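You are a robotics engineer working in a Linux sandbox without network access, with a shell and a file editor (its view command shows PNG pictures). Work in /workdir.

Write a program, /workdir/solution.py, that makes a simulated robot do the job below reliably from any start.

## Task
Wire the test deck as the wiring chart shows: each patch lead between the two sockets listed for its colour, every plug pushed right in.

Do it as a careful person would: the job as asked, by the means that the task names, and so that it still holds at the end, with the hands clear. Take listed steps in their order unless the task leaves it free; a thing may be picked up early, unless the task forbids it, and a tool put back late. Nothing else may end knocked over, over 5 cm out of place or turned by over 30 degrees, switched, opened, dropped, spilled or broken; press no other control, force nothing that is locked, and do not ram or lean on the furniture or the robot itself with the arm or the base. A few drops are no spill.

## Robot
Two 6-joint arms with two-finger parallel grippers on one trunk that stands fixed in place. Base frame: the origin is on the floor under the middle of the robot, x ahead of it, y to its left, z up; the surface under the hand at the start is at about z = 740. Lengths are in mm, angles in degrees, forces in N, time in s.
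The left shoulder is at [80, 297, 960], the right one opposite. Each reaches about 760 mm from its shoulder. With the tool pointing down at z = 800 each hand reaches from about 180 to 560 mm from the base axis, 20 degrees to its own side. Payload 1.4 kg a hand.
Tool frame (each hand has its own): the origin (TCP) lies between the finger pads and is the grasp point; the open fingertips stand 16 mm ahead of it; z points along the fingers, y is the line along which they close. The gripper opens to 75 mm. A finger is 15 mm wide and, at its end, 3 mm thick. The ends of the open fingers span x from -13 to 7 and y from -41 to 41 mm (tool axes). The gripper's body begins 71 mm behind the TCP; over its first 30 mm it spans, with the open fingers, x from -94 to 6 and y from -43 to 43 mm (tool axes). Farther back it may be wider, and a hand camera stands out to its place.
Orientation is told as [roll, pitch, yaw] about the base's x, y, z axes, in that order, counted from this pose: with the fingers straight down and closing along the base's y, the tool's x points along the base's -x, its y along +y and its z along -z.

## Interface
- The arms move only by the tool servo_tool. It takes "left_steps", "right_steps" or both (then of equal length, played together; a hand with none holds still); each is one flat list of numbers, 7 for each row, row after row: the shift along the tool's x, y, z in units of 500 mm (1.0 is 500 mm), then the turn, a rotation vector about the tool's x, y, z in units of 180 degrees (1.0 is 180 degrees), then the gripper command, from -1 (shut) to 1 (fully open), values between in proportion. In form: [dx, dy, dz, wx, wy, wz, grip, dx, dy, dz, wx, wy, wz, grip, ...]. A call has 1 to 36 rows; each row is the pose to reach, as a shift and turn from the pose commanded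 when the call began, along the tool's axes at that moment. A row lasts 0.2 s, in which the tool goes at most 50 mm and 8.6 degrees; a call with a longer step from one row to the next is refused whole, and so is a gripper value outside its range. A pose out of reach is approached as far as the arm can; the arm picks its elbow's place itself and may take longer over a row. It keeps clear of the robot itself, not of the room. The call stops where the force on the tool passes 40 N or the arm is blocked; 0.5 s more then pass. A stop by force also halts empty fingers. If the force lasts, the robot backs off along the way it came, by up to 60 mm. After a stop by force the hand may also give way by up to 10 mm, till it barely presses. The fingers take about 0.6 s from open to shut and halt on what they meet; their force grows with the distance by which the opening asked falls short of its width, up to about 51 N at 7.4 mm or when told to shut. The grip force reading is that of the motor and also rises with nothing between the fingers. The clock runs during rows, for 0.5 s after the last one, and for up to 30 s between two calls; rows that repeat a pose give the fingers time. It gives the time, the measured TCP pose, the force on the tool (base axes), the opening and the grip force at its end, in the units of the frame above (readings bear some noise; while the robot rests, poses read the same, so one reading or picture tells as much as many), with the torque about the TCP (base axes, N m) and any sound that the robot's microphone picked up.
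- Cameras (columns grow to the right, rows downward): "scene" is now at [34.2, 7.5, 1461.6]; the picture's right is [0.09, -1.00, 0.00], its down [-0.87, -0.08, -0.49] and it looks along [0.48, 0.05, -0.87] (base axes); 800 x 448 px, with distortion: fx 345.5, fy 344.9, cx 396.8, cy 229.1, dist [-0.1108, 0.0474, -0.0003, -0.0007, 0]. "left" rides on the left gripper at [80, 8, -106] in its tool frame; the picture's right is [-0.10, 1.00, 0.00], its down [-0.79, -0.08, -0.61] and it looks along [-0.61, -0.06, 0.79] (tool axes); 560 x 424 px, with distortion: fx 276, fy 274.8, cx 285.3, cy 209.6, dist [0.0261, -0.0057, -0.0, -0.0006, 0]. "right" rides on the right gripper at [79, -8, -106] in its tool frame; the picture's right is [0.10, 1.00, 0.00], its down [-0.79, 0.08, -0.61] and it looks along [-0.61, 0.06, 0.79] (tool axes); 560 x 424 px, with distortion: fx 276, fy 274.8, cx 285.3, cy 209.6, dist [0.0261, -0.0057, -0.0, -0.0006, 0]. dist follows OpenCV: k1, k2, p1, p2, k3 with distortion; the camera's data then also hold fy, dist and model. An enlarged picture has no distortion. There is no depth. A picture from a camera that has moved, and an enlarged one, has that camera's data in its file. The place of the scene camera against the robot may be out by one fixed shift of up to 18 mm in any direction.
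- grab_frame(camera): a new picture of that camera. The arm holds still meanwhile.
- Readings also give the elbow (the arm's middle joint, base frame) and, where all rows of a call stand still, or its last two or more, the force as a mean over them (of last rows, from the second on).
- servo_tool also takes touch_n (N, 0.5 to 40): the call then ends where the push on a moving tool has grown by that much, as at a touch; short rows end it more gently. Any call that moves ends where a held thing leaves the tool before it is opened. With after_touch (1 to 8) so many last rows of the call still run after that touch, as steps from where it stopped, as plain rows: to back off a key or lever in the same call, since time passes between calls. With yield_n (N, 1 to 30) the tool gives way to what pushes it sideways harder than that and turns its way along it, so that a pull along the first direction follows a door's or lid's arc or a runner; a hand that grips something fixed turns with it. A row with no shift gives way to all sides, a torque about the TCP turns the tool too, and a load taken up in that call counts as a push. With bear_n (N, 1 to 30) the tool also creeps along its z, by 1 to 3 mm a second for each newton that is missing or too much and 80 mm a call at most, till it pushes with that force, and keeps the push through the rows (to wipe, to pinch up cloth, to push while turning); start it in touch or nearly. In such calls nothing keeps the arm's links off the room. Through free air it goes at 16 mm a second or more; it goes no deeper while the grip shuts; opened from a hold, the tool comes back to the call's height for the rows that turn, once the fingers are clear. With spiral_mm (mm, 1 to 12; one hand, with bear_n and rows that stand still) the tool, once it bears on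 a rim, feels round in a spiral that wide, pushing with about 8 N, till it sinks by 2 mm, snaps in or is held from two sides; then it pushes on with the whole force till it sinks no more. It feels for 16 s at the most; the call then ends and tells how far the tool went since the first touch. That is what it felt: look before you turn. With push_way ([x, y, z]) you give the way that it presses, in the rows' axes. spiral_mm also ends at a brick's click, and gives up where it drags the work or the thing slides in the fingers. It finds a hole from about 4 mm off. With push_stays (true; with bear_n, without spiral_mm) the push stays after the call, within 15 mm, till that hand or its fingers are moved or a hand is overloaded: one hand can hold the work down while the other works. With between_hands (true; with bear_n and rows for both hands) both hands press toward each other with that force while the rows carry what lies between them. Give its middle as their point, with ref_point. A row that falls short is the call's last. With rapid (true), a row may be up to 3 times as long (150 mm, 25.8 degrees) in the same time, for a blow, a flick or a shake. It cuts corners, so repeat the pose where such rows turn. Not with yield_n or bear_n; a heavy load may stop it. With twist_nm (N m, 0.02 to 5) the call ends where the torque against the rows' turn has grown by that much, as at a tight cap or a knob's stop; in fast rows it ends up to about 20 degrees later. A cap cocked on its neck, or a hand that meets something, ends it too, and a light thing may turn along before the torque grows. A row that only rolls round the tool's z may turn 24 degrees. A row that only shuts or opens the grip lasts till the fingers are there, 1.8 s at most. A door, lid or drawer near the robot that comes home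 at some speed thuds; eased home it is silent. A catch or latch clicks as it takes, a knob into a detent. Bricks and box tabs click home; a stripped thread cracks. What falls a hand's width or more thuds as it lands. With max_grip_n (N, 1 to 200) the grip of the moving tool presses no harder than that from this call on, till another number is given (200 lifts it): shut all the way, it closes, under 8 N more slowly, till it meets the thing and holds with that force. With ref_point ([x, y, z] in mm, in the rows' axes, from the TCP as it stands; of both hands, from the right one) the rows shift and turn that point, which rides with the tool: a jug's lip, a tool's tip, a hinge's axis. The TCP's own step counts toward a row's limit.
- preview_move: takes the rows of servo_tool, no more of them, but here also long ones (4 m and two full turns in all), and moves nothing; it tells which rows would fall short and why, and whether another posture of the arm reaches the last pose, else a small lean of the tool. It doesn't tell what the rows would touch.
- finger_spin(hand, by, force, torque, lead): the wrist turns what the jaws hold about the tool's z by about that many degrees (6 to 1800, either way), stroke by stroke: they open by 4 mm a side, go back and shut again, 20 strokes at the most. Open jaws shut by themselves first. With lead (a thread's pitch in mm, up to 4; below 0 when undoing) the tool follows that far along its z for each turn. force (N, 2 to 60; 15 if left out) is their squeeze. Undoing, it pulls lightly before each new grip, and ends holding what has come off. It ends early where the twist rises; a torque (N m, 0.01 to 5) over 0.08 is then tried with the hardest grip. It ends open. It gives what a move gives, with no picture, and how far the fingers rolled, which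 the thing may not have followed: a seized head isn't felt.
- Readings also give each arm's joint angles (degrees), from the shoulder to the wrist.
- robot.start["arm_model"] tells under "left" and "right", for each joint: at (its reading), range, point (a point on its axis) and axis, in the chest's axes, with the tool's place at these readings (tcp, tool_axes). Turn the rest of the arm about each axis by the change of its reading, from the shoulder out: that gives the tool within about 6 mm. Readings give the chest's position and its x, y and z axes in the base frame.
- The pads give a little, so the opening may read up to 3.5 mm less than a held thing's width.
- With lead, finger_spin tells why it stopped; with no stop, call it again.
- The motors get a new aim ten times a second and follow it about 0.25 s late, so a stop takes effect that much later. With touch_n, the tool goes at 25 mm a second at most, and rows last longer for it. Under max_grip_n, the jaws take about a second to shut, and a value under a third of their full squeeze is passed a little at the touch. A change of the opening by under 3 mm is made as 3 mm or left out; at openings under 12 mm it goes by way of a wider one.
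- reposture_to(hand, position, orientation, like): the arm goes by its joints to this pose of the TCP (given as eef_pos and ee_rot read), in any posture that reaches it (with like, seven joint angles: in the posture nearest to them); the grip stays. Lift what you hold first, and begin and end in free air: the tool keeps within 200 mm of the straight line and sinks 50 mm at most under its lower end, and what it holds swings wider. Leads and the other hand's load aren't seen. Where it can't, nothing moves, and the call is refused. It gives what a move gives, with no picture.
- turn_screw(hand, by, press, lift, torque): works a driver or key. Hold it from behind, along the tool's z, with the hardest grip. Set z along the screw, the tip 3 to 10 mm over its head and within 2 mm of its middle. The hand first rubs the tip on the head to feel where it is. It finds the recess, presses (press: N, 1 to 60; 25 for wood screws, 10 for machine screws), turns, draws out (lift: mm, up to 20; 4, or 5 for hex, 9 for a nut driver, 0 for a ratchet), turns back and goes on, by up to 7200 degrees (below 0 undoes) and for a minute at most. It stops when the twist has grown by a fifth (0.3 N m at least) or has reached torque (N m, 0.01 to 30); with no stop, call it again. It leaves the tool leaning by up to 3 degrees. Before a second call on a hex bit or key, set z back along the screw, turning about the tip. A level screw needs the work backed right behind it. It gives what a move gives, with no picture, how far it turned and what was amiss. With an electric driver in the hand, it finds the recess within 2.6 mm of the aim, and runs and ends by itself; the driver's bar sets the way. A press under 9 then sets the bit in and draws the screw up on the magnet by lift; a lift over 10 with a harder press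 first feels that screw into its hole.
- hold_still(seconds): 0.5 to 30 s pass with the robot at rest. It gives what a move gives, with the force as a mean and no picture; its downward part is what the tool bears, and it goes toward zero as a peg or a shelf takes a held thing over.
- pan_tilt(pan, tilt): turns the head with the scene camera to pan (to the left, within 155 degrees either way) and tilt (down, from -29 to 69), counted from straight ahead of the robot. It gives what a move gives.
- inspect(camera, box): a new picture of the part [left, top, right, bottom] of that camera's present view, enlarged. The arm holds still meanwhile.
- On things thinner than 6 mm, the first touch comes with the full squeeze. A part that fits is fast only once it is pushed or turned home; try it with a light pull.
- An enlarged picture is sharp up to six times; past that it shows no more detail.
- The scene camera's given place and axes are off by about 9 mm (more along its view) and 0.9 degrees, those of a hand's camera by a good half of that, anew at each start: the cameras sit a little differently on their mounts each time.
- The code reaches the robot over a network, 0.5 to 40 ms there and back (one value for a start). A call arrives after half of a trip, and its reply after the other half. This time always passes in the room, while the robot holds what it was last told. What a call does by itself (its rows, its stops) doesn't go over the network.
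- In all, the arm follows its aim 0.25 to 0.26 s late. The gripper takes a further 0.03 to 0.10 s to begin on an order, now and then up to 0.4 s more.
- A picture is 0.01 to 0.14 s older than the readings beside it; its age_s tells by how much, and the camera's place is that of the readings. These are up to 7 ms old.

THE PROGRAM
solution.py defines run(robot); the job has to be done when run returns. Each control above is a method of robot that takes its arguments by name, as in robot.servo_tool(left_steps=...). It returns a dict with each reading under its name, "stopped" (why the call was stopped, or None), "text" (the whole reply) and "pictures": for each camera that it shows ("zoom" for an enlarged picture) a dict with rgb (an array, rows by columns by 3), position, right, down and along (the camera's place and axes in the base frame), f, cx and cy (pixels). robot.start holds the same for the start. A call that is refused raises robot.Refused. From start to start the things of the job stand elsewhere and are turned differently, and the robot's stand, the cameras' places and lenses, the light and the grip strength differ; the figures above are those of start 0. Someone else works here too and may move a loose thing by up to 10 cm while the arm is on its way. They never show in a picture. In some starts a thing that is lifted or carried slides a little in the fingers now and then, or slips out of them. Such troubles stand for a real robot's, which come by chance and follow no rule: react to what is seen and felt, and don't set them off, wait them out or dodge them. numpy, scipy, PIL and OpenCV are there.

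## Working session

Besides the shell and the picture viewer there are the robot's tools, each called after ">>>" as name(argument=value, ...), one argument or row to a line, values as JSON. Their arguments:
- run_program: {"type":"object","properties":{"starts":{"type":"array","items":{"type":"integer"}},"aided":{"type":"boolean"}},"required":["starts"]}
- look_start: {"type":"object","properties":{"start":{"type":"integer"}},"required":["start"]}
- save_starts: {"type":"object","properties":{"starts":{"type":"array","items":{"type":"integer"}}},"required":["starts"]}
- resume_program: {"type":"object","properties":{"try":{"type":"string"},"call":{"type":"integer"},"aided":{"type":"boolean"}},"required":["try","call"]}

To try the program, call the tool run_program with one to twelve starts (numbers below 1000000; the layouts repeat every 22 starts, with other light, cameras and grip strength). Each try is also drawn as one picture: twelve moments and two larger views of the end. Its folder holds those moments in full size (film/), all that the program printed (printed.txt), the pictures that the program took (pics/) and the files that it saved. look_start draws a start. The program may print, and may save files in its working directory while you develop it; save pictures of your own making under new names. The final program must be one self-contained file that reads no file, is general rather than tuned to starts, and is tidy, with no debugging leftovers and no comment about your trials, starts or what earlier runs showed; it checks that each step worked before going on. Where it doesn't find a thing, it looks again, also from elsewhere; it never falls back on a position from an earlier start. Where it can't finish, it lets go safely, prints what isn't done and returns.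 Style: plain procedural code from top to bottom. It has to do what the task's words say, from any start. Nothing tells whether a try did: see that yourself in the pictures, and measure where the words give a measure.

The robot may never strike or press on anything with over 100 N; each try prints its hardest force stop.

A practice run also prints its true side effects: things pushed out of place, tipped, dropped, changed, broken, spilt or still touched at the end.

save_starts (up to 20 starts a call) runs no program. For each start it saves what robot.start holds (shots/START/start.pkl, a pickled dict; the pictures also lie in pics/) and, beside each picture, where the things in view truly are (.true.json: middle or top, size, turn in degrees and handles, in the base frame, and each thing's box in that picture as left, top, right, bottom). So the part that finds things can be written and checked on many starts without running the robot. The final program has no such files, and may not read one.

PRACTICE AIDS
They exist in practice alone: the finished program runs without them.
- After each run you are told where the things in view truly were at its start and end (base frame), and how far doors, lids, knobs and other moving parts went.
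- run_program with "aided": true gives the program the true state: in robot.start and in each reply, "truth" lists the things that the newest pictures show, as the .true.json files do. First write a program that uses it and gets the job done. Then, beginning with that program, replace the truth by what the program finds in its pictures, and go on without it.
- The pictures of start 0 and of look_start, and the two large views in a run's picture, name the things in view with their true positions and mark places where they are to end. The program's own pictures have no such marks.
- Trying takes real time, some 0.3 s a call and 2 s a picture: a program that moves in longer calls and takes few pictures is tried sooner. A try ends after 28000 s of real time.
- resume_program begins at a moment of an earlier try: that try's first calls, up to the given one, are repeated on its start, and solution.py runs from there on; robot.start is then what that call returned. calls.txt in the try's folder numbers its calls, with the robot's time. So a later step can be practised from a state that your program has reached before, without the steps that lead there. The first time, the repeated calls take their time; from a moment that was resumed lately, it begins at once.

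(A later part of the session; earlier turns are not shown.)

```bash
cd /workdir/dev; cat p_setup.py p_work.py p_dbg.py x2.py mk.sh
```

```text
# ---------------------------------------------------------------- getting to know the place

def rest_pose(hand):
    return np.array([150, 600 * SIDE[hand], 1010]), facing(60 * SIDE[hand])


def scene_views(points, across, down):
    """Enlarged pictures of the scene camera that cover the points, in tiles."""
    camera, reach = as_view(S.scene), S.scene["dist"]
    xy = (project(camera, np.array(points, float)) - camera["centre"]) / camera["f"]
    square = (xy ** 2).sum(1, keepdims=True)
    pixels = camera["centre"] + camera["f"] * xy * (1 + reach[0] * square + reach[1] * square ** 2)
    size = np.ptp(pixels, axis=0) / [across, down]
    half = np.maximum(size / 2 + 5, (size[::-1] / 2 + 5) * [800 / 448, 448 / 800])
    views = []
    for tile in np.ndindex(across, down):
        middle = np.clip(pixels.min(0) + size * np.add(tile, 0.5), half, [800, 448] - half)
        reply = S.robot.inspect(camera="scene", box=[int(x) for x in (*middle - half, *middle + half)])
        views.append({**as_view(reply["pictures"]["zoom"]), **S.scene_pose})
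    return views


def table_views():
    return scene_views([[x, y, TABLE_Z] for x in (160, 800) for y in (-560, 0, 640)], 3, 3)


def survey(tilt):
    """Finds the deck and reads the chart with the scene camera; returns its views of the table, or None."""
    S.now = S.robot.pan_tilt(pan=0, tilt=tilt)
    S.scene, S.scene_pose = S.robot.grab_frame(camera="scene")["pictures"]["scene"], {}
    views = table_views()
    deck = find_deck(views)
    if deck is None:
        return None
    S.deck_origin, S.deck_axes = deck
    close = scene_views(on_deck([[x, y, 0] for x in (-100, 136) for y in (-200, 200)]), 1, 1)[0]
    close = register(close, socket_pattern(np.min([length(PRINT_GRID - socket) for socket in SOCKETS], 0)), SOCKETS, (7, 3), (20, 3))
    if close is None:
        return None
    S.scene_pose = {"at": close["at"], "axes": close["axes"]}
    views = [{**view, **S.scene_pose} for view in views]
    picture = sample([close], on_deck(PRINT_GRID))[0]
    S.deck_print, S.white["scene"] = grey(picture), np.median(picture[60:-60, 60:-60].reshape(-1, 3), 0)
    chart = read_chart(views)
    if chart is None:
        return None
    S.wiring, S.chart_corners = chart
    return views


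def fingertips(views):
    """The pixels of the open fingers' tips, in pictures of one hand's camera with different things behind them."""
    light = np.max([view["rgb"].max(2) for view in views], 0).astype(np.float32)
    tips = []
    for side in (-1, 1):
        left, top = project(views[0], np.array([6, 39 * side, 16])).astype(int) - 36
        window = cv2.resize(light[top:top + 90, left:left + 72], None, fx=4, fy=4, interpolation=cv2.INTER_CUBIC)
        _, parts, boxes, _ = cv2.connectedComponentsWithStats((window < np.mean(np.percentile(window, (2, 85)))).astype(np.uint8))
        rows, cols = np.nonzero(parts == 1 + boxes[1:, 4].argmax())
        tips.append([left + (cols[rows < rows.min() + 8].mean() - 1.5) / 4, top + (rows.min() - 2) / 4])
    return np.array(tips)


def fit_errors(sightings, tips):
    """Finds the arms' errors, and the base's against the deck, that explain where the hands' cameras were seen to be."""
    def split(x):
        return {"left": x[:18], "right": x[18:36]}, x[36:]

    def misses(x):
        errors, base = split(x)
        parts = [(errors[hand] - USUAL_ERRORS) / ERROR_SPREAD for hand in SIDE] + [base / [15, 15, 1.5, 1]]
        for hand, joints, nominal, seen in sightings:
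            view = placed(nominal, *true_pose(hand, joints, errors[hand], base), errors[hand][12:])
            off = view["at"] - seen["at"] + 140 * (view["axes"][:, 2] - seen["axes"][:, 2])
            parts += [off / 0.7, np.degrees(cv2.Rodrigues(view["axes"].T @ seen["axes"])[0].ravel()) / 0.2]
        for hand, (nominal, pixels) in tips.items():
            view = placed(nominal, np.zeros(3), np.eye(3), errors[hand][12:])
            parts.append((project(view, np.array([[6, -39, 16], [6, 39, 16]])) - pixels).ravel() / 0.4)
        return np.concatenate(parts)

    fit = least_squares(misses, np.concatenate([S.errors["left"], S.errors["right"], S.base]), loss="soft_l1", f_scale=2, max_nfev=12)
    S.errors, S.base = split(fit.x)
    if tips: log("fit", len(sightings), abs(fit.fun[40:]).max(), fit.fun[40:].std(), fit.fun[-8:], "\n", S.errors["left"], "\n", S.errors["right"], S.base)  #DBG


def calibrate():
    """Shows each hand's camera the deck in several postures to learn where the hands truly are; tells whether that worked."""
    sightings, tips = [], {}
    for hand, side in SIDE.items():
        anchor = np.array([S.deck_origin[0] - 90, side * max(side * S.deck_origin[1] + 70, 40), 0])
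        views, colours = [], []
        for x, y, z, heading, lean, roll in [(0, 20, 920, -25, 5, 0), (-10, 40, 870, -60, 0, 0), (30, -60, 900, 20, 20, 0), (30, -20, 900, -20, 20, 25),
                                             (40, 30, 835, -10, 22, 0), (110, -10, 840, -35, 25, 0), (20, -50, 880, -25, 50, 0),
                                             (20, 0, 900, -20, 20, -25), (-30, 70, 950, -30, 0, 0), (70, 20, 960, -30, 30, 0)]:
            goal = anchor + [x, y * side, z], facing(heading * side, lean, roll * side)
            if room(hand, *goal) < 4 or not move({hand: [goal]}):
                continue
            views.append(tool_view(hand, [0, 0, 560, 424]))
            guess = placed(views[-1], *pose(hand), S.errors[hand][12:])
            seen = register(guess, S.deck_print, MARKS, (12, 6, 3) if colours else (55, 12, 6, 3), (20, 8))
            log("  sight", hand, None if seen is None else (seen["matched"], seen["at"] - guess["at"]))  #DBG
            if seen is not None and seen["matched"] >= (15 if colours else 24):
                sightings.append((hand, joints_now(hand), views[-1], seen))
                picture, shown = sample([seen], on_deck(level_grid((-80, 110), (-170, 170), 0, 3)))
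                light = picture[shown]
                colours.append(np.median(light[light.sum(1) > np.median(light.sum(1))], 0))
                if len(colours) in (1, 3):
                    fit_errors(sightings, {})
        move({hand: [rest_pose(hand)]})
        if len(colours) < 4:
            return False
        S.white[hand], tips[hand] = np.median(colours, 0), (views[0], fingertips(views))
        log("white", (np.array(colours) / S.white[hand]).round(2).tolist())  #DBG
    fit_errors(sightings, tips)
    return True


# ---------------------------------------------------------------- picking up and laying out

GRIP_POINT = np.array([0.5, 0, 10])
STRIP = DECK_FRONT - 45
PICK_OPENING = 24
GRIPPER = np.array([[x, side * y, z] for side in (-1, 1) for x, y, z in [
    (7, 16, 16), (-6, 16, 16), (7, 20, 0), (-20, 20, 0), (7, 26, -20), (-36, 26, -20), (-60, 34, -50), (7, 45, -71), (-45, 45, -71),
    (-94, 45, -71), (-94, 45, -101), (-90, 45, -170), (100, 30, -85), (60, 30, -85), (100, 30, -125)]])


def ready_pose(hand):
    return np.array([330, 390 * SIDE[hand], 980]), facing(0)


def clearance(position, axes):
    """How far the gripper keeps from the deck, with what stands on it, and from the chart."""
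    points = position + GRIPPER @ axes.T
    x, y, z = in_deck(points).T
    box = np.max([DECK_FRONT - x, x - DECK_REAR, abs(y) - DECK_HALF, z], 0)
    fittings = np.max([-58 - x, x - 115, abs(y) - 170, z - 38], 0)
    return min(box.min(), fittings.min(), -behind_chart(points).max())


def grasp_pose(plug, lean, backward):
    axes = facing(plug.way + (0 if backward else 180), lean)
    return plug.at - axes @ (GRIP_POINT + [lean / 12, 0, 0]), axes


def plan_pick(plugs, wanted):
    """The best way to take one of the plugs: upright with the pin toward the camera and by the wanted hand, if it can be."""
    plans = []
    for plug in plugs:
        for hand in SIDE:
            for lean in (0, 12, 24, 36):
                for backward in (False, True):
                    position, axes = grasp_pose(plug, lean, backward)
                    spare = min(room(hand, position, axes), room(hand, position - 70 * axes[:, 2], axes))
                    if spare > 2:
                        cost = (30 * (hand != wanted) + 0.3 * lean + 8 * (lean > 0) + 15 * backward + 60 * plug.crowd
                                + max(8 - spare, 0) + 3 * max(10 - clearance(position, axes), 0))
                        plans.append(SimpleNamespace(cost=cost, plug=plug, hand=hand, lean=lean, backward=backward))
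    if not plans:
        raise Setback("its plugs are out of reach")
    return min(plans, key=lambda plan: plan.cost)


def above(hand, point, heading=None):
    """A pose at the point, or as near to it as the hand gets, with the fingers as upright as they can be."""
    point = np.array(point, float)
    heading = outward(hand, point) if heading is None else heading
    for _ in range(40):
        for lean in range(0, 51, 10):
            if room(hand, point, facing(heading, lean)) > 6:
                return point, facing(heading, lean)
        point += 10 * np.sign(330 - length(point[:2] - [60, 300 * SIDE[hand]])) * turn("z", outward(hand, point))[:, 0]
    raise Setback(f"the {hand} hand can't get near {point.round()}")


def plugs_near(hand, colour, point, within, step=1.0):
    view = look(hand)
    plugs = plugs_on_table([view], hand, colour, point[0] + np.array([-within, within]), point[1] + np.array([-within, within]), step)
    return plugs


def pick(plan, colour):
    """Takes the planned plug, looking at it twice on the way down."""
    hand, plug = plan.hand, plan.plug
    S.opening[hand] = 40
    position, axes = grasp_pose(plug, plan.lean, plan.backward)
    path = [(position - 70 * axes[:, 2], axes)]
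    if length(pose(hand)[0] - path[0][0]) > 120:
        path.insert(0, above(hand, [*path[0][0][:2], 900], plug.way + (0 if plan.backward else 180)))
    move({hand: path, OTHER[hand]: [ready_pose(OTHER[hand])]})
    for within, step, height in ((90, 1.0, 32), (55, 0.5, 0)):
        seen = [p for p in plugs_near(hand, colour, plug.at, within, step) if length(p.at - plug.at) < within / 3]
        if not seen or np.cos(np.radians(seen[0].way - plug.way)) < 0.8:
            raise Setback("its plug wasn't where it had been seen")
        plug = seen[0]
        log("   err", [(plug.at - p, (plug.way - bearing(d) + 180) % 360 - 180) for p, d in true_plugs(colour) if length(p - plug.at) < 25])  #DBG
        position, axes = grasp_pose(plug, plan.lean, plan.backward)
        if height:
            move({hand: [(position - height * axes[:, 2], axes)]})
    S.opening[hand] = PICK_OPENING
    move({hand: [(position - 16 * axes[:, 2], axes)]}, 20)
    settle(hand, position - 16 * axes[:, 2], axes)
    move({hand: [(position - 5 * UP, axes)]}, 5, touch_n=4)
    log("   down", axes.T @ (pose(hand)[0] - position), S.now["stopped"])  #DBG
    set_grip(hand, 0, max_grip_n=200)
    log("   grip", S.now[hand + "_opening"], S.now[hand + "_gripper_force"])  #DBG
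    if not 9 < S.now[hand + "_opening"] < 12.5:
        raise Setback("the fingers didn't close on its plug")
    move({hand: [(position + 40 * UP, axes)]}, 20)


def check_hold(hand):
    if not 9 < S.now[hand + "_opening"] < 12.5:
        raise Setback("its plug slipped out")


def lay_out(hand, across):
    """Lifts the held plug till the other one hangs free, and lays that one in front of the deck, its pin toward the hand's side."""
    side, start = SIDE[hand], pose(hand)[0]
    lane = STRIP - 22
    path = [above(hand, [*start[:2], 900]), above(hand, [*start[:2], 1095])]
    if side * in_deck(start)[1] > DECK_HALF and in_deck(start)[0] > DECK_FRONT:
        path.append(above(hand, on_deck([lane + 20, side * max(side * across + 70, DECK_HALF + 80), 1095 - DECK_Z])))
    for back, z in ((-70, 1095), (10, 1000), (90, 900)):
        path.append(above(hand, on_deck([lane, across - side * back, z - DECK_Z])))
    move({hand: path}, 25)
    check_hold(hand)


def put_down(hand, across):
    """Lays the held plug in front of the deck and lifts the hand clear; returns where it lies."""
    heading = bearing(S.deck_axes[:, 0])
    position, axes = above(hand, on_deck([STRIP, across, -2]), heading)
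    move({hand: [(position + 50 * UP, axes), (position, axes)]}, 25)
    move({hand: [(position - 22 * UP, axes)]}, 5, touch_n=4)
    set_grip(hand, PICK_OPENING)
    move({hand: [(position + 60 * UP, axes)]}, 25)
    return position


# ---------------------------------------------------------------- turning the plug upright

PIN_ANGLE = 24


def helper_pose(holder, position, axes, angle, radius):
    """The other hand's pose that puts the edge of its shut fingers at this place beside the held plug."""
    side = SIDE[holder]
    own = axes @ FINGERS_DOWN @ facing(75 * side, 68)
    edge = position + axes @ (GRIP_POINT + radius * turn("y", angle)[:, 2])
    return edge - own @ [6, -6 * side, 3], own


def edge_place(holder):
    """The angle and radius, about the held plug, at which the edge of the other hand's fingers is."""
    (position, axes), (other, own) = pose(holder), pose(OTHER[holder])
    edge, along = axes.T @ (other + own @ [6, -6 * SIDE[holder], 3] - position) - GRIP_POINT, axes.T @ own @ [0, 0.25 * SIDE[holder], 1]
    x, _, z = edge - along * edge[1] / along[1]
    return np.degrees(np.arctan2(x, z)), np.hypot(x, z)


def meeting_pose(holder, near):
    """Where both hands can comfortably meet, close to the given point."""
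    helper, side, options = OTHER[holder], SIDE[holder], []
    for x in (300, 330, 360):
        for y in near[1] + np.arange(-120, 121, 20):
            for heading in (-10, -25, -40):
                for lean in (0, 15, 30):
                    position, axes = np.array([x, y, 880]), facing(heading * side, lean)
                    other, own = helper_pose(holder, position, axes, 40, 22)
                    wrist = other + own @ [-44, 0, -166]
                    spare = min(room(holder, position, axes), room(helper, other, own), room(helper, other - 70 * own[:, 2] + 40 * UP, own))
                    cost = 0.1 * length(position[:2] - near[:2]) + 0.2 * lean + 3 * max(10 - spare, 0) + 0.3 * max(210 - length(wrist[:2]), 0)
                    options.append((cost, position, axes))
    return min(options, key=lambda option: option[0])[1:]


def tip_plug(holder, near, start_angle):
    """Turns the held plug in a light grip, with the other hand's fingers, till its pin points nearly along the fingers."""
    helper = OTHER[holder]
    position, axes = meeting_pose(holder, near)
    other, own = helper_pose(holder, position, axes, start_angle + 35, 26)
    apart = other - 70 * own[:, 2] + 25 * axes[:, 0] + 20 * UP, own
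    S.opening[helper] = 0
    move({holder: [(position, axes)], helper: [apart]})
    check_hold(holder)
    other, own = helper_pose(holder, *pose(holder), start_angle + 35, 26)
    move({helper: [(other + 15 * axes[:, 0], own)]}, 30)
    settle(helper, other, own, 1.5)
    set_grip(holder, 0, max_grip_n=7)
    for _ in range(8):
        angle, radius = edge_place(holder)
        log("   edge", angle, radius, S.now[helper + "_contact_force"], S.now[holder + "_opening"])  #DBG
        if angle < PIN_ANGLE + 9:
            break
        goal = max(min(angle, start_angle + 15) - 30, PIN_ANGLE + 4)
        move({helper: [helper_pose(holder, *pose(holder), a, 22) for a in np.linspace(angle, goal, 4)[1:]]}, 8)
    set_grip(holder, 0, max_grip_n=200)
    other, own = pose(helper)
    move({helper: [(other + 25 * axes[:, 0], own), apart, ready_pose(helper)]})
    check_hold(holder)
    return angle - 5


import pickle, time, sys
np.set_printoptions(precision=1, suppress=True, linewidth=250)
LOG = []
def log(*a):
    line = " ".join("%.2f" % x if isinstance(x, (float, np.floating)) else str(x) for x in a).replace("np.float64", "").replace("np.int64", "").replace("array", "")
    with open("log.txt", "a") as f: f.write(line + "\n")
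def trace(rows, options):
    r = S.now
    with open("trace.txt", "a") as f:
        for h in rows:
            p, R = pose(h)
            f.write("#%d t%.1f r%.0f %s n%d %s p%s e%s F%s op%.1f gf%.0f %s %s %s\n" % (S.robot.n, r["time_s"], time.time() - S.t0, h[0], len(rows[h]), sys._getframe(3).f_code.co_name, p, Rotation.from_matrix(R @ FINGERS_DOWN).as_euler("xyz", degrees=True),
                    np.array(r[h + "_contact_force"]), r[h + "_opening"], r[h + "_gripper_force"], {k: v for k, v in options.items() if k != "push_way"} or "", (r["stopped"] or "")[:110], r.get("heard") or ""))
class Counted:
    def __init__(s, robot, n=0): s.robot, s.n, s.start, s.Refused = robot, n, robot.start, robot.Refused
    def __getattr__(s, name):
        def call(**kw):
            s.n += 1
            return getattr(s.robot, name)(**kw)
        return call
def dump(name, thing):
    pickle.dump(thing, open("%s.pkl" % name, "wb"))
def save_state(name):
    dump(name, {**{k: v for k, v in vars(S).items() if k not in ("robot", "now")}, "n": S.robot.n})
def load_state(robot, path):
    d = pickle.load(open(path, "rb")); vars(S).update(d); S.robot = Counted(robot, d["n"]); S.now = robot.start; S.t0 = time.time()
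def true_plugs(colour):
    """truth in my world frame: (body middle, pin direction)"""
    out = []
    for t in getattr(S, "truth", None) or []:
        if t["name"] == colour + " banana plug":
            a, b = np.radians(t.get("yaw", 0) - 90), np.radians(t.get("tilt", 0))
            d = np.array([np.cos(a) * np.sin(b), np.sin(a) * np.sin(b), -np.cos(b)])
            Rb = turn("z", S.base[3])
            out.append((Rb @ (np.array(t["centre"]) - 4 * d - [400, 0, 0]) + [400, 0, 0] + S.base[:3], Rb @ d))
    return out


def held_truth(hand, colour):
    p, R = pose(hand)
    return [(R.T @ (c - p), np.degrees(np.arctan2((R.T @ d)[0], (R.T @ d)[2])), np.degrees(np.arcsin((R.T @ d)[1]))) for c, d in true_plugs(colour) if length(c - p) < 40]


def held_shot(hand, colour, name):
    v = tool_view(hand, [200, 100, 380, 235])
    log("   held", name, held_truth(hand, colour))
    dump(name, dict(view=placed(v, np.zeros(3), np.eye(3), S.errors[hand][12:]), truth=held_truth(hand, colour), white=S.white[hand], pose=pose(hand), colour=colour))
    cv2.imwrite(name + ".png", v["rgb"][:, :, ::-1])


def overview(name):
    v = scene_views(on_deck([[x, y, 0] for x in (-220, 150) for y in (-330, 330)]), 1, 1)[0]
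    cv2.imwrite(name + ".png", v["rgb"][:, :, ::-1])


def run(robot):
    S.robot, S.now, S.t0 = Counted(robot), robot.start, time.time()
    S.errors, S.base, S.white = {hand: USUAL_ERRORS for hand in SIDE}, np.zeros(4), {}
    S.opening = {hand: 75 for hand in SIDE}
    move({hand: [rest_pose(hand)] for hand in SIDE})
    views = survey(58)
    S.plugs = {colour: plugs_on_table(views, "scene", colour, (170, 760), (-560, 660))[:2] for colour in COLOURS}
    calibrate()
    save_state("state")
    log("calls", S.robot.n, time.time() - S.t0)
    colour = ["red", "yellow", "purple", "white"][int(S.deck_origin[0]) % 4]
    try:
        socket = max(S.wiring[colour])
        target = on_deck(SOCKETS[socket])
        plan = plan_pick(S.plugs[colour], "left" if colour in ("red", "purple") else "right")
        hand = plan.hand
        log(colour, plan)
        pick(plan, colour)
        held_shot(hand, colour, "h0")
        y = SOCKETS[socket][1] if colour != "white" else -60
        lay_out(hand, y + 100 * SIDE[hand])
        held_shot(hand, colour, "h1")
        log("  other", [(in_deck(c), bearing(d)) for c, d in true_plugs(colour)], y + 100 * SIDE[hand])
        overview("o1")
        tip_plug(hand, on_deck([STRIP, y, 0]), 90 + plan.lean)
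        held_shot(hand, colour, "h2")
        overview("o2")
        p, R = pose(hand)
        move({hand: [(p + [0, 15, -20], R)]})
        held_shot(hand, colour, "h3")
        move({hand: [(p + [20, 0, 0], R @ turn("y", 20))]})
        held_shot(hand, colour, "h4")
        save_state("state2")
    except Setback as e:
        log("SETBACK", e)
    log("calls", S.robot.n, time.time() - S.t0)
#!/bin/bash
cd /workdir; f=""; for n in base deck chart plugs arm setup work "$@"; do if [ -f dev/p_$n.py ]; then f="$f dev/p_$n.py"; else f="$f dev/$n.py"; fi; done
cat $f > solution.py; python3 -c "import ast;ast.parse(open('solution.py').read())"; wc -l solution.py
```

```bash
cd /workdir; cat dev/p_plugs.py dev/p_deck.py; for k in 26 29; do echo == $k; tail -n +25 runs/014_start$k/trace.txt | cut -c1-230; done;  tail -n 9 runs/014_start27/trace.txt | cut -c1-230
```

```text
# ---------------------------------------------------------------- lying plugs

def plug_zones(heading, step):
    """Averaging weights for the parts of a lying plug in a level_grid picture; heading is the way of its pin."""
    reach = int(45 / step)
    x, y = -np.mgrid[-reach:reach + 1, -reach:reach + 1] * step
    c, s = np.cos(np.radians(heading)), np.sin(np.radians(heading))
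    along, aside = c * x + s * y, abs(c * y - s * x)
    limits = {"body": (-12.5, 12.5, 0, 5.5), "flanks": (-12, 12, 8.5, 11), "front": (16, 26, 3.5, 6), "rear": (-26, -16, 5, 8),
              "pin": (16, 27, 0, 1), "beyond": (33, 42, 0, 2), "cone": (-21, -15, 0, 2), "cord": (-42, -26, 0, 4),
              "fingers": (-20, 10, 9, 20)}
    zones = {}
    for name, (start, end, inner, outer) in limits.items():
        mask = ramp(along, start - step, start) * ramp(along, end + step, end) * ramp(aside, inner - step, inner) * ramp(aside, outer + step, outer)
        zones[name] = (mask / mask.sum()).astype(np.float32)
    return zones


def find_plugs(views, grid, colour, white, allowed):
    """Lying plugs of a colour, the likeliest first: the middle of the body, the way of the pin, and how crowded it is."""
    step = grid[0, 0, 0] - grid[1, 0, 0]
    picture, seen = sample(views, grid)
    picture /= white
    coarse = np.clip(cv2.resize(picture.mean(2), None, fx=step / 4, fy=step / 4, interpolation=cv2.INTER_AREA) * 120, 1, 255)
    surround = cv2.resize(cv2.medianBlur(coarse.astype(np.uint8), 15), picture.shape[1::-1]) / 120
    share = (colour_share(picture, colour, surround) * seen).astype(np.float32)
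    disc = cv2.getStructuringElement(cv2.MORPH_ELLIPSE, (int(3.5 / step) * 2 + 1,) * 2)
    cords = cv2.dilate(cv2.morphologyEx(share, cv2.MORPH_TOPHAT, disc), disc)
    glint = cv2.dilate(ramp(cv2.morphologyEx(picture.min(2), cv2.MORPH_TOPHAT, disc) / surround, 0.1, 0.4), np.ones((3, 3)))
    solid = (cv2.blur(share, (int(9 / step),) * 2) - 0.9 * cv2.blur(share, (int(31 / step),) * 2)) * allowed
    reach, play = int(45 / step), int(12 / step)
    tint = np.log(cv2.blur(picture, (3, 3)) + 0.05)
    tint -= 0.7 * tint.mean(2, keepdims=True)
    things = ramp(length(tint - np.median(tint[seen & allowed], 0)), 0.25, 0.4)
    maps = [np.pad(m.astype(np.float32), reach + play) for m in (share, cords, glint, things)]
    zones_at, found = {}, []

    def match(row, col, heading):
        if heading not in zones_at:
            zones_at[heading] = plug_zones(heading, step)
        z = zones_at[heading]
        shape = z["body"] - z["flanks"] - 0.4 * z["front"] - 0.4 * z["rear"]
        down, right, value = peaks(cv2.matchTemplate(maps[0][row:row + 2 * (reach + play) + 1, col:col + 2 * (reach + play) + 1], shape, cv2.TM_CCORR), 1, 1)[0]
        return value, row + down, col + right, heading

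    for row, col, value in peaks(solid, 20, int(11 / step)):
        if value < 0.15:
            break
        rough = max(match(row, col, heading) for heading in range(0, 180, 12))[3]
        value, row, col, axis = max(match(row, col, heading) for heading in range(rough - 8, rough + 9, 2))
        own, cord, shine, near = (m[row:row + 2 * reach + 1, col:col + 2 * reach + 1] for m in maps)
        for heading in (axis, axis + 180):
            z = plug_zones(heading, step)
            ends = (z["cord"] * cord + z["cone"] * own + z["pin"] * shine - z["beyond"] * np.maximum(own, cord)).sum()
            found.append(SimpleNamespace(score=value * (1 + ends) / 4, at=grid[0, 0] - step * np.array([row - play, col - play, 0]),
                                         way=heading, crowd=(z["fingers"] * near).sum()))
    plugs = []
    for plug in sorted(found, key=lambda plug: -plug.score):
        if all(length(plug.at - other.at) > 11 for other in plugs):
            plugs.append(plug)
    log("   plugs", colour, " | ".join("%.2f %d,%d w%d c%.2f" % (p.score, p.at[0], p.at[1], p.way, p.crowd) for p in plugs[:3]))  #DBG
    return [plug for plug in plugs if plug.score > 0.5]


def behind_chart(points):
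    """How far the points lie within the chart's outline, were it a solid wedge; below 0 they are clear of it."""
    left, right = S.chart_corners
    along = (left - right) / length(left - right)
    offset = points - right
    deep = offset @ np.cross(along, UP) - 0.25 * offset[..., 2]
    return np.minimum(deep, np.minimum(offset @ along, length(left - right) - offset @ along))


def plugs_on_table(views, camera, colour, x_range, y_range, step=1.0):
    grid = level_grid(x_range, y_range, TABLE_Z + BODY_RADIUS, step)
    x, y, _ = np.moveaxis(in_deck(grid), -1, 0)
    free = ((x < DECK_FRONT) | (x > DECK_REAR) | (abs(y) > DECK_HALF)) & (behind_chart(grid) < 0)
    return find_plugs(views, grid, colour, S.white[camera], free)


# ---------------------------------------------------------------- the deck

PRINT_STEP = 0.5
PRINT_GRID = level_grid((-100, 136), (-196, 196), 0, PRINT_STEP)
MARKS = np.array([socket + [ahead, 0, 0] for socket in SOCKETS for ahead in (0, -19, 22)])


def socket_pattern(radius):
    """A socket's brightness by the distance from its middle: a dark disc with a bright ring."""
    return (np.clip(radius - 6, 0, 1) + 0.5 * np.exp(-(radius - 2.7) ** 2)).astype(np.float32)


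def find_deck(views):
    """The deck's origin and axes from its two rows of sockets, or None."""
    grid = level_grid((220, 720), (-420, 450), DECK_Z)
    picture = np.pad(grey(sample(views, grid)[0]), 10, mode="edge")
    score = cv2.matchTemplate(picture, socket_pattern(np.hypot(*np.mgrid[-10:11, -10:11])), cv2.TM_CCOEFF_NORMED)
    spots = np.array([grid[row, col] for row, col, _ in peaks(score, 40, 15)])
    hits, seen = np.zeros(16, bool), None
    for first in spots:
        for span in first - spots:
            apart = round(length(span) / 44)
            if not 3 <= apart <= 7 or span[1] < 1.2 * abs(span[0]):
                continue
            axes = turn("z", bearing(span) - 90) * length(span) / (44 * apart)
            for n in (0, 8):
                gaps = length((first + (SOCKETS - SOCKETS[n]) @ axes.T)[:, None] - spots)
                if (gaps.min(1) < 5).sum() > hits.sum():
                    hits, seen = gaps.min(1) < 5, spots[gaps.argmin(1)]
    if hits.sum() < 13:
        return None
    fit = least_squares(lambda p: (SOCKETS[hits] @ turn("z", p[2]).T + [p[0], p[1], DECK_Z] - seen[hits]).ravel(), [*seen[hits].mean(0)[:2], 0])
    return np.array([*fit.x[:2], DECK_Z]), turn("z", fit.x[2])


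def register(view, pattern, marks, searches, slack):
    """The view with its pose corrected so that the pattern's marks fall where it shows them, or None.

    searches are the distances within which the marks are sought, pass by pass; slack is how far the pose may be off.
    """
    start, change, about = view, np.zeros(6), view["at"] + 140 * view["axes"][:, 2]

    def changed(c):
        return {**start, "at": about + spin(c[3:]) @ (start["at"] - about) + c[:3], "axes": spin(c[3:]) @ start["axes"]}

    for search in searches:
        rough = search > 15
        pad, half = int(search / PRINT_STEP), int((21 if rough else 10) / PRINT_STEP)
        grid = level_grid((-100 - search, 136 + search), (-196 - search, 196 + search), 0, PRINT_STEP)
        picture, seen = sample([view], on_deck(grid))
        picture, points, pixels = grey(picture), [], []
        for mark in SOCKETS if rough else marks:
            row, col = np.round((PRINT_GRID[0, 0, :2] - mark[:2]) / PRINT_STEP).astype(int) - half
            if seen[row + pad:row + pad + 2 * half, col + pad:col + pad + 2 * half].mean() < (0.5 if rough else 0.98):
                continue
            place, value = summit(cv2.matchTemplate(picture[row:row + 2 * (half + pad), col:col + 2 * (half + pad)],
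                                                    pattern[row:row + 2 * half, col:col + 2 * half], cv2.TM_CCOEFF_NORMED))
            if value > (0.5 if rough else 0.7):
                points.append(on_deck(mark))
                pixels.append(project(view, on_deck(mark - np.append((place - pad) * PRINT_STEP, 0))))
        if len(points) < 4:
            return None
        points, pixels = np.array(points), np.array(pixels)

        def misses(c):
            return (onto_level(changed(c), pixels, DECK_Z) - points)[:, :2]

        if rough:
            shifts = misses(change)
            change[:2] -= shifts[(length(shifts[:, None] - shifts) < 16).sum(1).argmax()]
        change = least_squares(lambda c: np.append(np.arcsinh(misses(c) / (search / 12)), c / np.repeat(slack, 3)), change, loss="soft_l1").x
        view = changed(change)
    matched = (length(misses(change)) < 1).sum()
    return {**view, "matched": matched} if matched >= 4 else None
== 26
#56 t71.0 r90 r n15 pick p[ 393.9 -223.9  834.8] e[  1.3  -0.5 -31.5] F[0.4 0.6 0.8] op40.0 gf0   
#56 t71.0 r90 l n15 pick p[329.1 390.3 979. ] e[-0.9  0.7  0.4] F[ 0.9  0.6 -0.1] op75.0 gf0   
#58 t72.4 r92 r n3 pick p[ 389.4 -225.9  788. ] e[  0.2   0.1 -31.9] F[-0.1  0.3  0.5] op40.0 gf0   
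#60 t73.8 r94 r n2 pick p[ 388.4 -225.2  770.8] e[ -0.4   0.2 -34.3] F[0.6 0.2 0.8] op24.0 gf0   
#61 t74.7 r94 r n2 settle p[ 389.  -225.7  769.7] e[ -0.2  -0.  -34.4] F[-0.1  0.   0.6] op24.0 gf0   
#62 t75.7 r95 r n2 settle p[ 387.1 -225.3  770. ] e[ -0.4   0.3 -34.1] F[-1.3  0.2 -0.1] op24.0 gf0   
#63 t76.6 r95 r n2 settle p[ 388.7 -225.4  770.8] e[ -0.4   0.1 -34. ] F[-1.8 -1.5  0.4] op24.0 gf0   
#64 t77.5 r96 r n2 settle p[ 389.9 -224.7  771.4] e[ -0.1   0.1 -33.8] F[-0.9  0.  -0.1] op24.0 gf0   
#65 t79.2 r97 r n6 pick p[ 396.8 -223.8  757.3] e[  0.7  -0.9 -33.9] F[ 0.3 -0.1  2.1] op24.0 gf0 {'touch_n': 4}  
#66 t80.5 r98 r n3 set_grip p[ 395.7 -223.6  756.7] e[  0.7  -0.8 -33.9] F[ 0.7 -0.1  2.8] op10.9 gf56 {'max_grip_n': 200}  
#67 t81.7 r100 r n3 pick p[ 383.4 -226.   785.8] e[ -1.    0.9 -33.9] F[-0.2  0.2 -1.5] op10.9 gf56   
#69 t86.2 r114 r n20 lay_out p[ 293.2 -184.9 1100.5] e[  0.  -31.1  26.4] F[1.8 0.6 1.3] op10.9 gf56   
#70 t89.3 r120 r n13 lay_out p[281.1 -15.2 908.1] e[-1.  -0.7 52.5] F[-1.3 -2.7 -0.6] op10.9 gf56   
#73 t93.0 r127 r n14 tip_plug p[327.9   5.3 879. ] e[ 0.1  0.  11. ] F[-2.3 -1.9 -0.5] op10.9 gf56   
#73 t93.0 r127 l n14 tip_plug p[248.8  49.9 936.2] e[  1.6 -67.2 -66.7] F[ 2.  -0.4  1. ] op0.0 gf40   
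#74 t94.3 r129 l n4 tip_plug p[283.5  -2.5 890.9] e[  0.3 -68.3 -64.7] F[-1.   2.   0.7] op0.0 gf39   
#75 t95.2 r130 l n2 settle p[300.5  -3.5 891.1] e[ -0.4 -68.3 -63.4] F[-1.7  1.3 -1.5] op0.0 gf40   
#76 t96.1 r131 l n2 settle p[300.3  -0.9 887.9] e[ -0.1 -67.3 -64. ] F[-0.5  0.1  0.5] op0.0 gf40   
#77 t97.0 r132 l n2 settle p[300.9  -0.1 887.6] e[ -0.3 -67.2 -63.7] F[-0.3 -1.1 -1.8] op0.0 gf39   
#78 t98.0 r133 l n2 settle p[301.4  -0.7 890.1] e[ -0.1 -67.7 -63.8] F[-0.3  0.2 -0.9] op0.0 gf40   
#79 t99.1 r134 r n3 set_grip p[328.    5.8 879.4] e[ 0.2  0.  11. ] F[-1.2 -0.6 -0.8] op11.2 gf8 {'max_grip_n': 7}  
#80 t100.4 r136 l n4 tip_plug p[303.7  -3.1 878.4] e[  1.  -68.9 -64.9] F[-0.1 -0.5  1.3] op0.0 gf39   
#81 t101.7 r138 l n4 tip_plug p[304.4  -3.9 875.7] e[  1.  -69.4 -65. ] F[-0.5 -0.6  2.6] op0.0 gf40   
#82 t103.0 r140 l n4 tip_plug p[305.7  -3.7 871.5] e[  1.2 -69.5 -65.3] F[-1.1 -0.1  1.9] op0.0 gf39   
#83 t104.4 r142 l n4 tip_plug p[307.1  -4.  867.7] e[  1.4 -69.7 -65.8] F[-1.6  0.2  3.9] op0.0 gf39   
#84 t105.7 r144 l n4 tip_plug p[309.1  -3.1 862.8] e[  2.5 -69.7 -67.1] F[-3.   0.9  5. ] op0.0 gf39   
#85 t107.0 r147 l n4 tip_plug p[314.8  -2.5 860.2] e[  4.4 -69.4 -69.4] F[-3.2 -0.4  5.7] op0.0 gf40   
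#86 t108.3 r150 l n4 tip_plug p[319.1  -1.8 857.2] e[  7.1 -69.7 -72.2] F[-4.4  1.1  6.7] op0.0 gf40   
#87 t109.7 r152 l n4 tip_plug p[322.5  -0.  853.7] e[  8.1 -69.5 -73.4] F[-5.1 -0.4  7.6] op0.0 gf40   
#88 t110.8 r153 r n3 set_grip p[344.1   8.  867.9] e[ 0.3 -2.5  9.1] F[ 4.1  0.9 -5.9] op10.9 gf56 {'max_grip_n': 200}  
#89 t114.9 r158 l n18 tip_plug p[319.4 396.7 981.5] e[7.3 8.5 2.6] F[-2.4 -0.9 -1.2] op0.0 gf40   
#92 t115.9 r161 r n2 run p[330.   17.4 860.9] e[ 0.6  0.4 10.6] F[-0.5 -2.7 -0.1] op10.9 gf56   
== 29
#56 t71.2 r88 l n17 pick p[520.6 286.1 832. ] e[ -0.6  -0.8 -24.3] F[ 2.  -0.2 -0.3] op40.0 gf0   
#56 t71.2 r88 r n17 pick p[ 331.3 -393.3  978.5] e[ 0.7  0.8 -1. ] F[ 1.  -1.2  0.4] op75.0 gf0   
#58 t72.5 r90 l n2 pick p[522.4 288.4 788.9] e[ -0.1  -0.3 -24. ] F[ 1.4 -0.4  0.1] op40.0 gf0   
#60 t73.9 r92 l n2 pick p[519.5 289.1 771.6] e[ -0.1   0.2 -24. ] F[-6.3  0.3  0.1] op23.9 gf0   
#61 t74.8 r93 l n2 settle p[521.7 288.5 771.8] e[  0.1  -0.1 -24.1] F[ 0.4 -0.1  0.3] op23.9 gf0   
#62 t76.5 r94 l n6 pick p[523.4 288.2 755.9] e[  0.3  -0.6 -23.8] F[1.2 0.2 0.4] op23.9 gf0 {'touch_n': 4}  
#63 t77.8 r95 l n3 set_grip p[522.6 287.4 755.2] e[  0.2  -0.4 -23.9] F[-1.4  0.5  2.9] op10.5 gf58 {'max_grip_n': 200}  
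#64 t79.2 r97 l n4 pick p[513.7 288.  777. ] e[ -0.6   1.9 -23.9] F[ 1.4 -0.3 -2. ] op10.5 gf58   
#66 t83.8 r105 l n20 lay_out p[ 414.3  198.7 1114.8] e[  0.7 -36.4 -16. ] F[ 1.5 -0.3  2.1] op10.5 gf58   
#67 t88.3 r113 l n20 lay_out p[ 254.4  -85.9 1043.3] e[  1.3 -23.9 -63.7] F[-1.2  3.6 -2. ] op10.5 gf58   
#68 t90.6 r117 l n9 lay_out p[ 257.3 -198.2  907.1] e[  1.2 -19.9 -68.7] F[-0.7  4.  -0.2] op10.5 gf58   
#71 t92.7 r123 l n15 tip_plug p[ 333.  -140.1  881.6] e[ -0.6 -16.5 -25.4] F[-2.2  3.7 -1.6] op10.6 gf58   
#71 t92.7 r123 r n15 tip_plug p[ 352.1 -303.6  942.8] e[  5.3 -27.7  19. ] F[ 1.4 -0.1  0.4] op0.0 gf45   
#72 t94.1 r125 r n11 tip_plug p[ 379.7 -228.1  891.8] e[ -8.  -43.6  39. ] F[ 1.2 -3.3  0.4] op0.0 gf45   
#73 t94.8 r126 r n9 settle p[ 379.7 -228.1  891.8] e[ -8.  -43.6  39. ] F[ 2.9 -2.3  0.2] op0.0 gf44   
#74 t95.5 r127 r n9 settle p[ 379.8 -228.   892.3] e[ -8.1 -43.7  39.1] F[ 2.9 -2.8  0.9] op0.0 gf45   
#75 t96.3 r128 r n9 settle p[ 379.8 -228.   892.3] e[ -8.1 -43.7  39.1] F[ 3.5 -3.   1.7] op0.0 gf44   
#76 t97.0 r129 r n9 settle p[ 379.8 -228.   892.3] e[ -8.1 -43.7  39.1] F[ 2.2 -1.9  1.1] op0.0 gf45   
#77 t98.1 r131 l n3 set_grip p[ 329.8 -131.2  881.9] e[  0.7 -14.8 -25.4] F[-3.1  4.1 -1.3] op11.2 gf10 {'max_grip_n': 7}  
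#78 t99.3 r132 l n3 set_grip p[ 329.6 -131.   881.8] e[  0.7 -14.8 -25.4] F[-0.3  0.   0.6] op10.5 gf58 {'max_grip_n': 200}  
#79 t103.9 r138 r n20 tip_plug p[ 334.5 -365.5  967.7] e[ 2.2 -5.6  6. ] F[-3.9  1.4 -1.7] op0.0 gf44   
#80 t104.8 r139 r n2 tip_plug p[ 327.6 -382.4  977.6] e[ 0.6 -0.2  2.6] F[-3.2  1.2 -1.5] op0.0 gf45   
#83 t105.8 r142 l n2 run p[ 332.6 -123.4  857.1] e[  0.  -15.7 -25. ] F[ 3.3 -5.8  1.3] op10.5 gf58   
#56 t72.5 r86 r n17 pick p[ 329.4 -389.7  981.7] e[ 1.3  0.3 -0.1] F[ 1.9 -0.8  1.1] op74.9 gf0   
#58 t73.7 r87 l n2 pick p[611.7 391.5 778.2] e[ -1.2 -35.5 -18.5] F[-3.8 -0.8  0.5] op40.0 gf0   
#60 t75.0 r89 l n2 pick p[631.7 388.2 775. ] e[  0.2 -37.  -20.3] F[-4.2 -1.4  0.2] op24.1 gf0   
#61 t75.9 r90 l n2 settle p[629.8 387.  771. ] e[  0.5 -36.6 -20.6] F[-0.4  0.2  0.4] op24.1 gf0   
#62 t76.8 r91 l n2 settle p[623.7 385.8 764.1] e[ -0.2 -35.6 -20.1] F[-2.4 -0.8 -0.3] op24.1 gf0   
#63 t77.7 r91 l n2 settle p[623.3 385.3 765.1] e[ -0.5 -35.4 -19.9] F[-0.5 -1.2 -0.4] op24.1 gf0   
#64 t78.6 r92 l n2 settle p[625.1 386.8 766.9] e[  0.1 -35.7 -19.9] F[ 1.2  0.1 -0.2] op24.1 gf0   
#65 t79.5 r92 l n5 pick p[625.9 388.  768. ] e[  0.1 -35.8 -19.7] F[ 0.1  0.3 -0.5] op24.1 gf0 {'touch_n': 4} stopped in row 2 (left hand): the force on the tool changed by as much as was asked; the commanded pose now li 
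#66 t80.9 r94 l n3 set_grip p[627.2 387.9 769.9] e[  0.2 -36.2 -19.8] F[2.  0.9 0. ] op0.0 gf45 {'max_grip_n': 200}  
```

View /workdir/runs/014_start26/film.png

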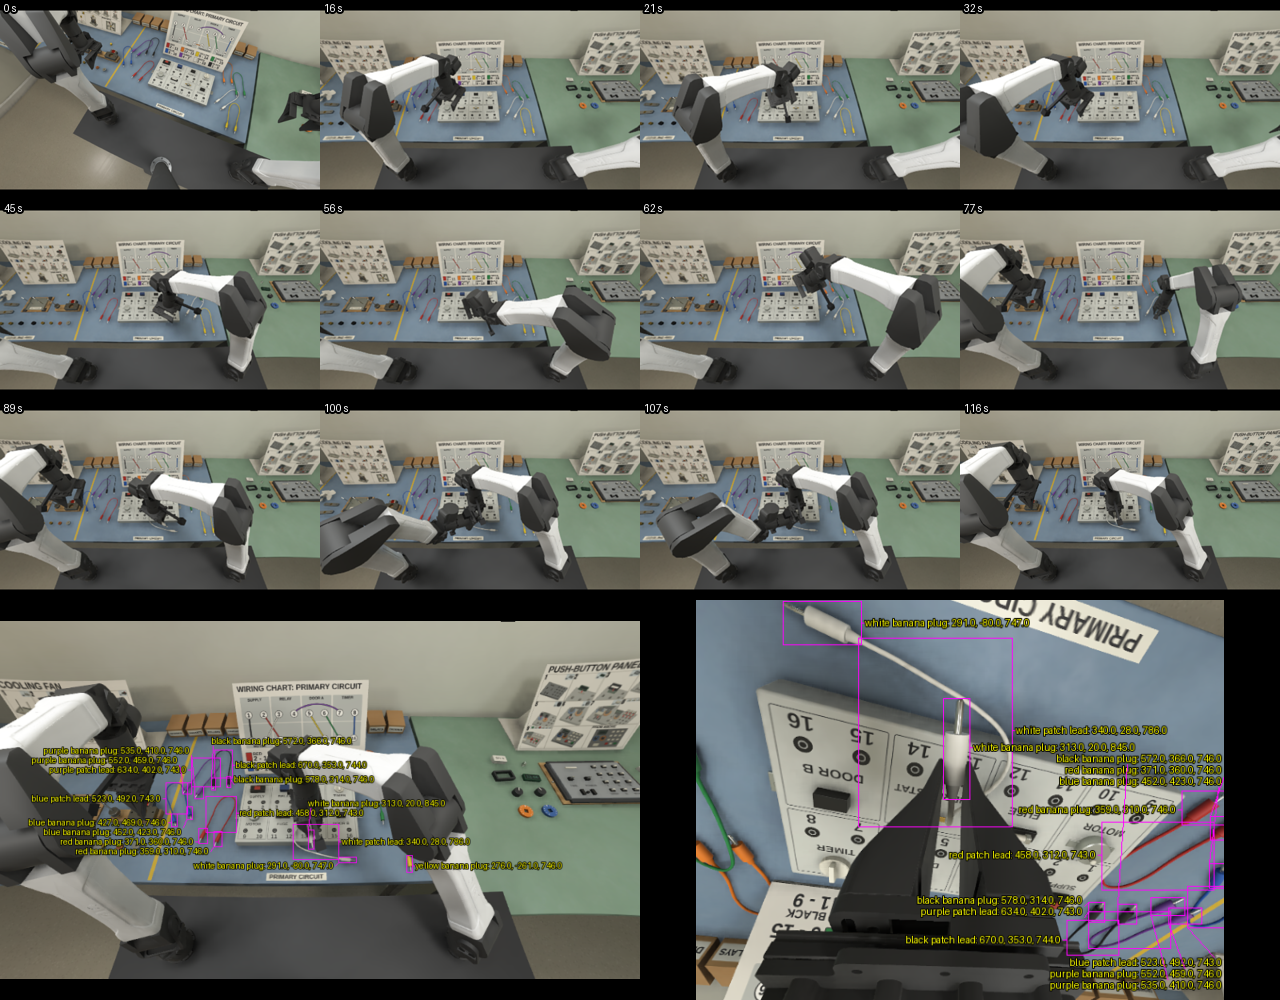

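```bash
cd /workdir; ls runs/014_start26/film runs/014_start26/pics | head -80; cat dev/mont.py; ls runs; ls dev
```

```text
runs/014_start26/film:
00_0s.png
01_16s.png
02_21s.png
03_32s.png
04_45s.png
05_56s.png
06_62s.png
07_77s.png
08_89s.png
09_100s.png
10_107s.png
11_116s.png

runs/014_start26/pics:
000_left.json
000_left.png
000_right.json
000_right.png
000_scene.json
000_scene.png
003_scene.json
003_scene.png
004_zoom.json
004_zoom.png
005_zoom.json
005_zoom.png
006_zoom.json
006_zoom.png
007_zoom.json
007_zoom.png
008_zoom.json
008_zoom.png
009_zoom.json
009_zoom.png
010_zoom.json
010_zoom.png
011_zoom.json
011_zoom.png
012_zoom.json
012_zoom.png
013_zoom.json
013_zoom.png
016_zoom.json
016_zoom.png
018_zoom.json
018_zoom.png
021_zoom.json
021_zoom.png
023_zoom.json
023_zoom.png
025_zoom.json
025_zoom.png
028_zoom.json
028_zoom.png
030_zoom.json
030_zoom.png
032_zoom.json
032_zoom.png
035_zoom.json
035_zoom.png
037_zoom.json
037_zoom.png
041_zoom.json
041_zoom.png
044_zoom.json
044_zoom.png
046_zoom.json
046_zoom.png
049_zoom.json
049_zoom.png
051_zoom.json
051_zoom.png
053_zoom.json
053_zoom.png
056_zoom.json
056_zoom.png
058_zoom.json
058_zoom.png
060_zoom.json
import sys,cv2,numpy as np
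d=sys.argv[1]; cols=int(sys.argv[2]); w=int(sys.argv[3]); ims=[]
for n in sys.argv[4:]:
    im=cv2.imread(f'{d}/{n}.png' if not n.endswith('.png') and not n.endswith('.jpg') else (n if n.startswith('/') else f'{d}/{n}'))
    if im is None: print('missing',n); continue
    im=cv2.resize(im,(w,int(im.shape[0]*w/im.shape[1])),interpolation=cv2.INTER_AREA)
    cv2.putText(im,n.split('/')[-1],(4,14),0,.5,(0,255,255),1); ims.append(im)
rows=[]
for i in range(0,len(ims),cols):
    r=ims[i:i+cols]; H=max(x.shape[0] for x in r)
    r=[np.pad(x,((0,H-x.shape[0]),(0,0),(0,0))) for x in r]+[np.zeros((H,w,3),np.uint8)]*(cols-len(r))
    rows.append(np.hstack(r))
cv2.imwrite('/workdir/dev/v.png',np.vstack(rows))
002_start1
004_start4
005_start4
006_start4
007_start4
008_start4
009_start4
010_start4
011_start4
012_start22
012_start23
012_start24
012_start25
013_start26
013_start27
013_start28
013_start29
014_start26
014_start27
014_start28
014_start29
geo.py
kin.py
left_full.png
left_raw.png
left_tips.png
lib0.py
m0.png
m1.png
m2.png
m22.png
m24.png
m3.png
mk.sh
mont.py
montage.py
o.png
p_arm.py
p_base.py
p_chart.py
p_dbg.py
p_deck.py
p_plugs.py
p_pnp.py
p_setup.py
p_work.py
pnp.pkl
right_tips.png
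scene.png
t1.py
t10.py
t2.py
t3.py
t4.py
t5.py
t6.py
t7.py
t8.py
t9.py
v.png
x1.py
x2.py
```

```bash
cd /workdir; python3 dev/mont.py runs/014_start26 3 500 h0.png h1.png h2.png h3.png o1.png o2.png 2>&1 | tail -2
```

```text
(no output)
```

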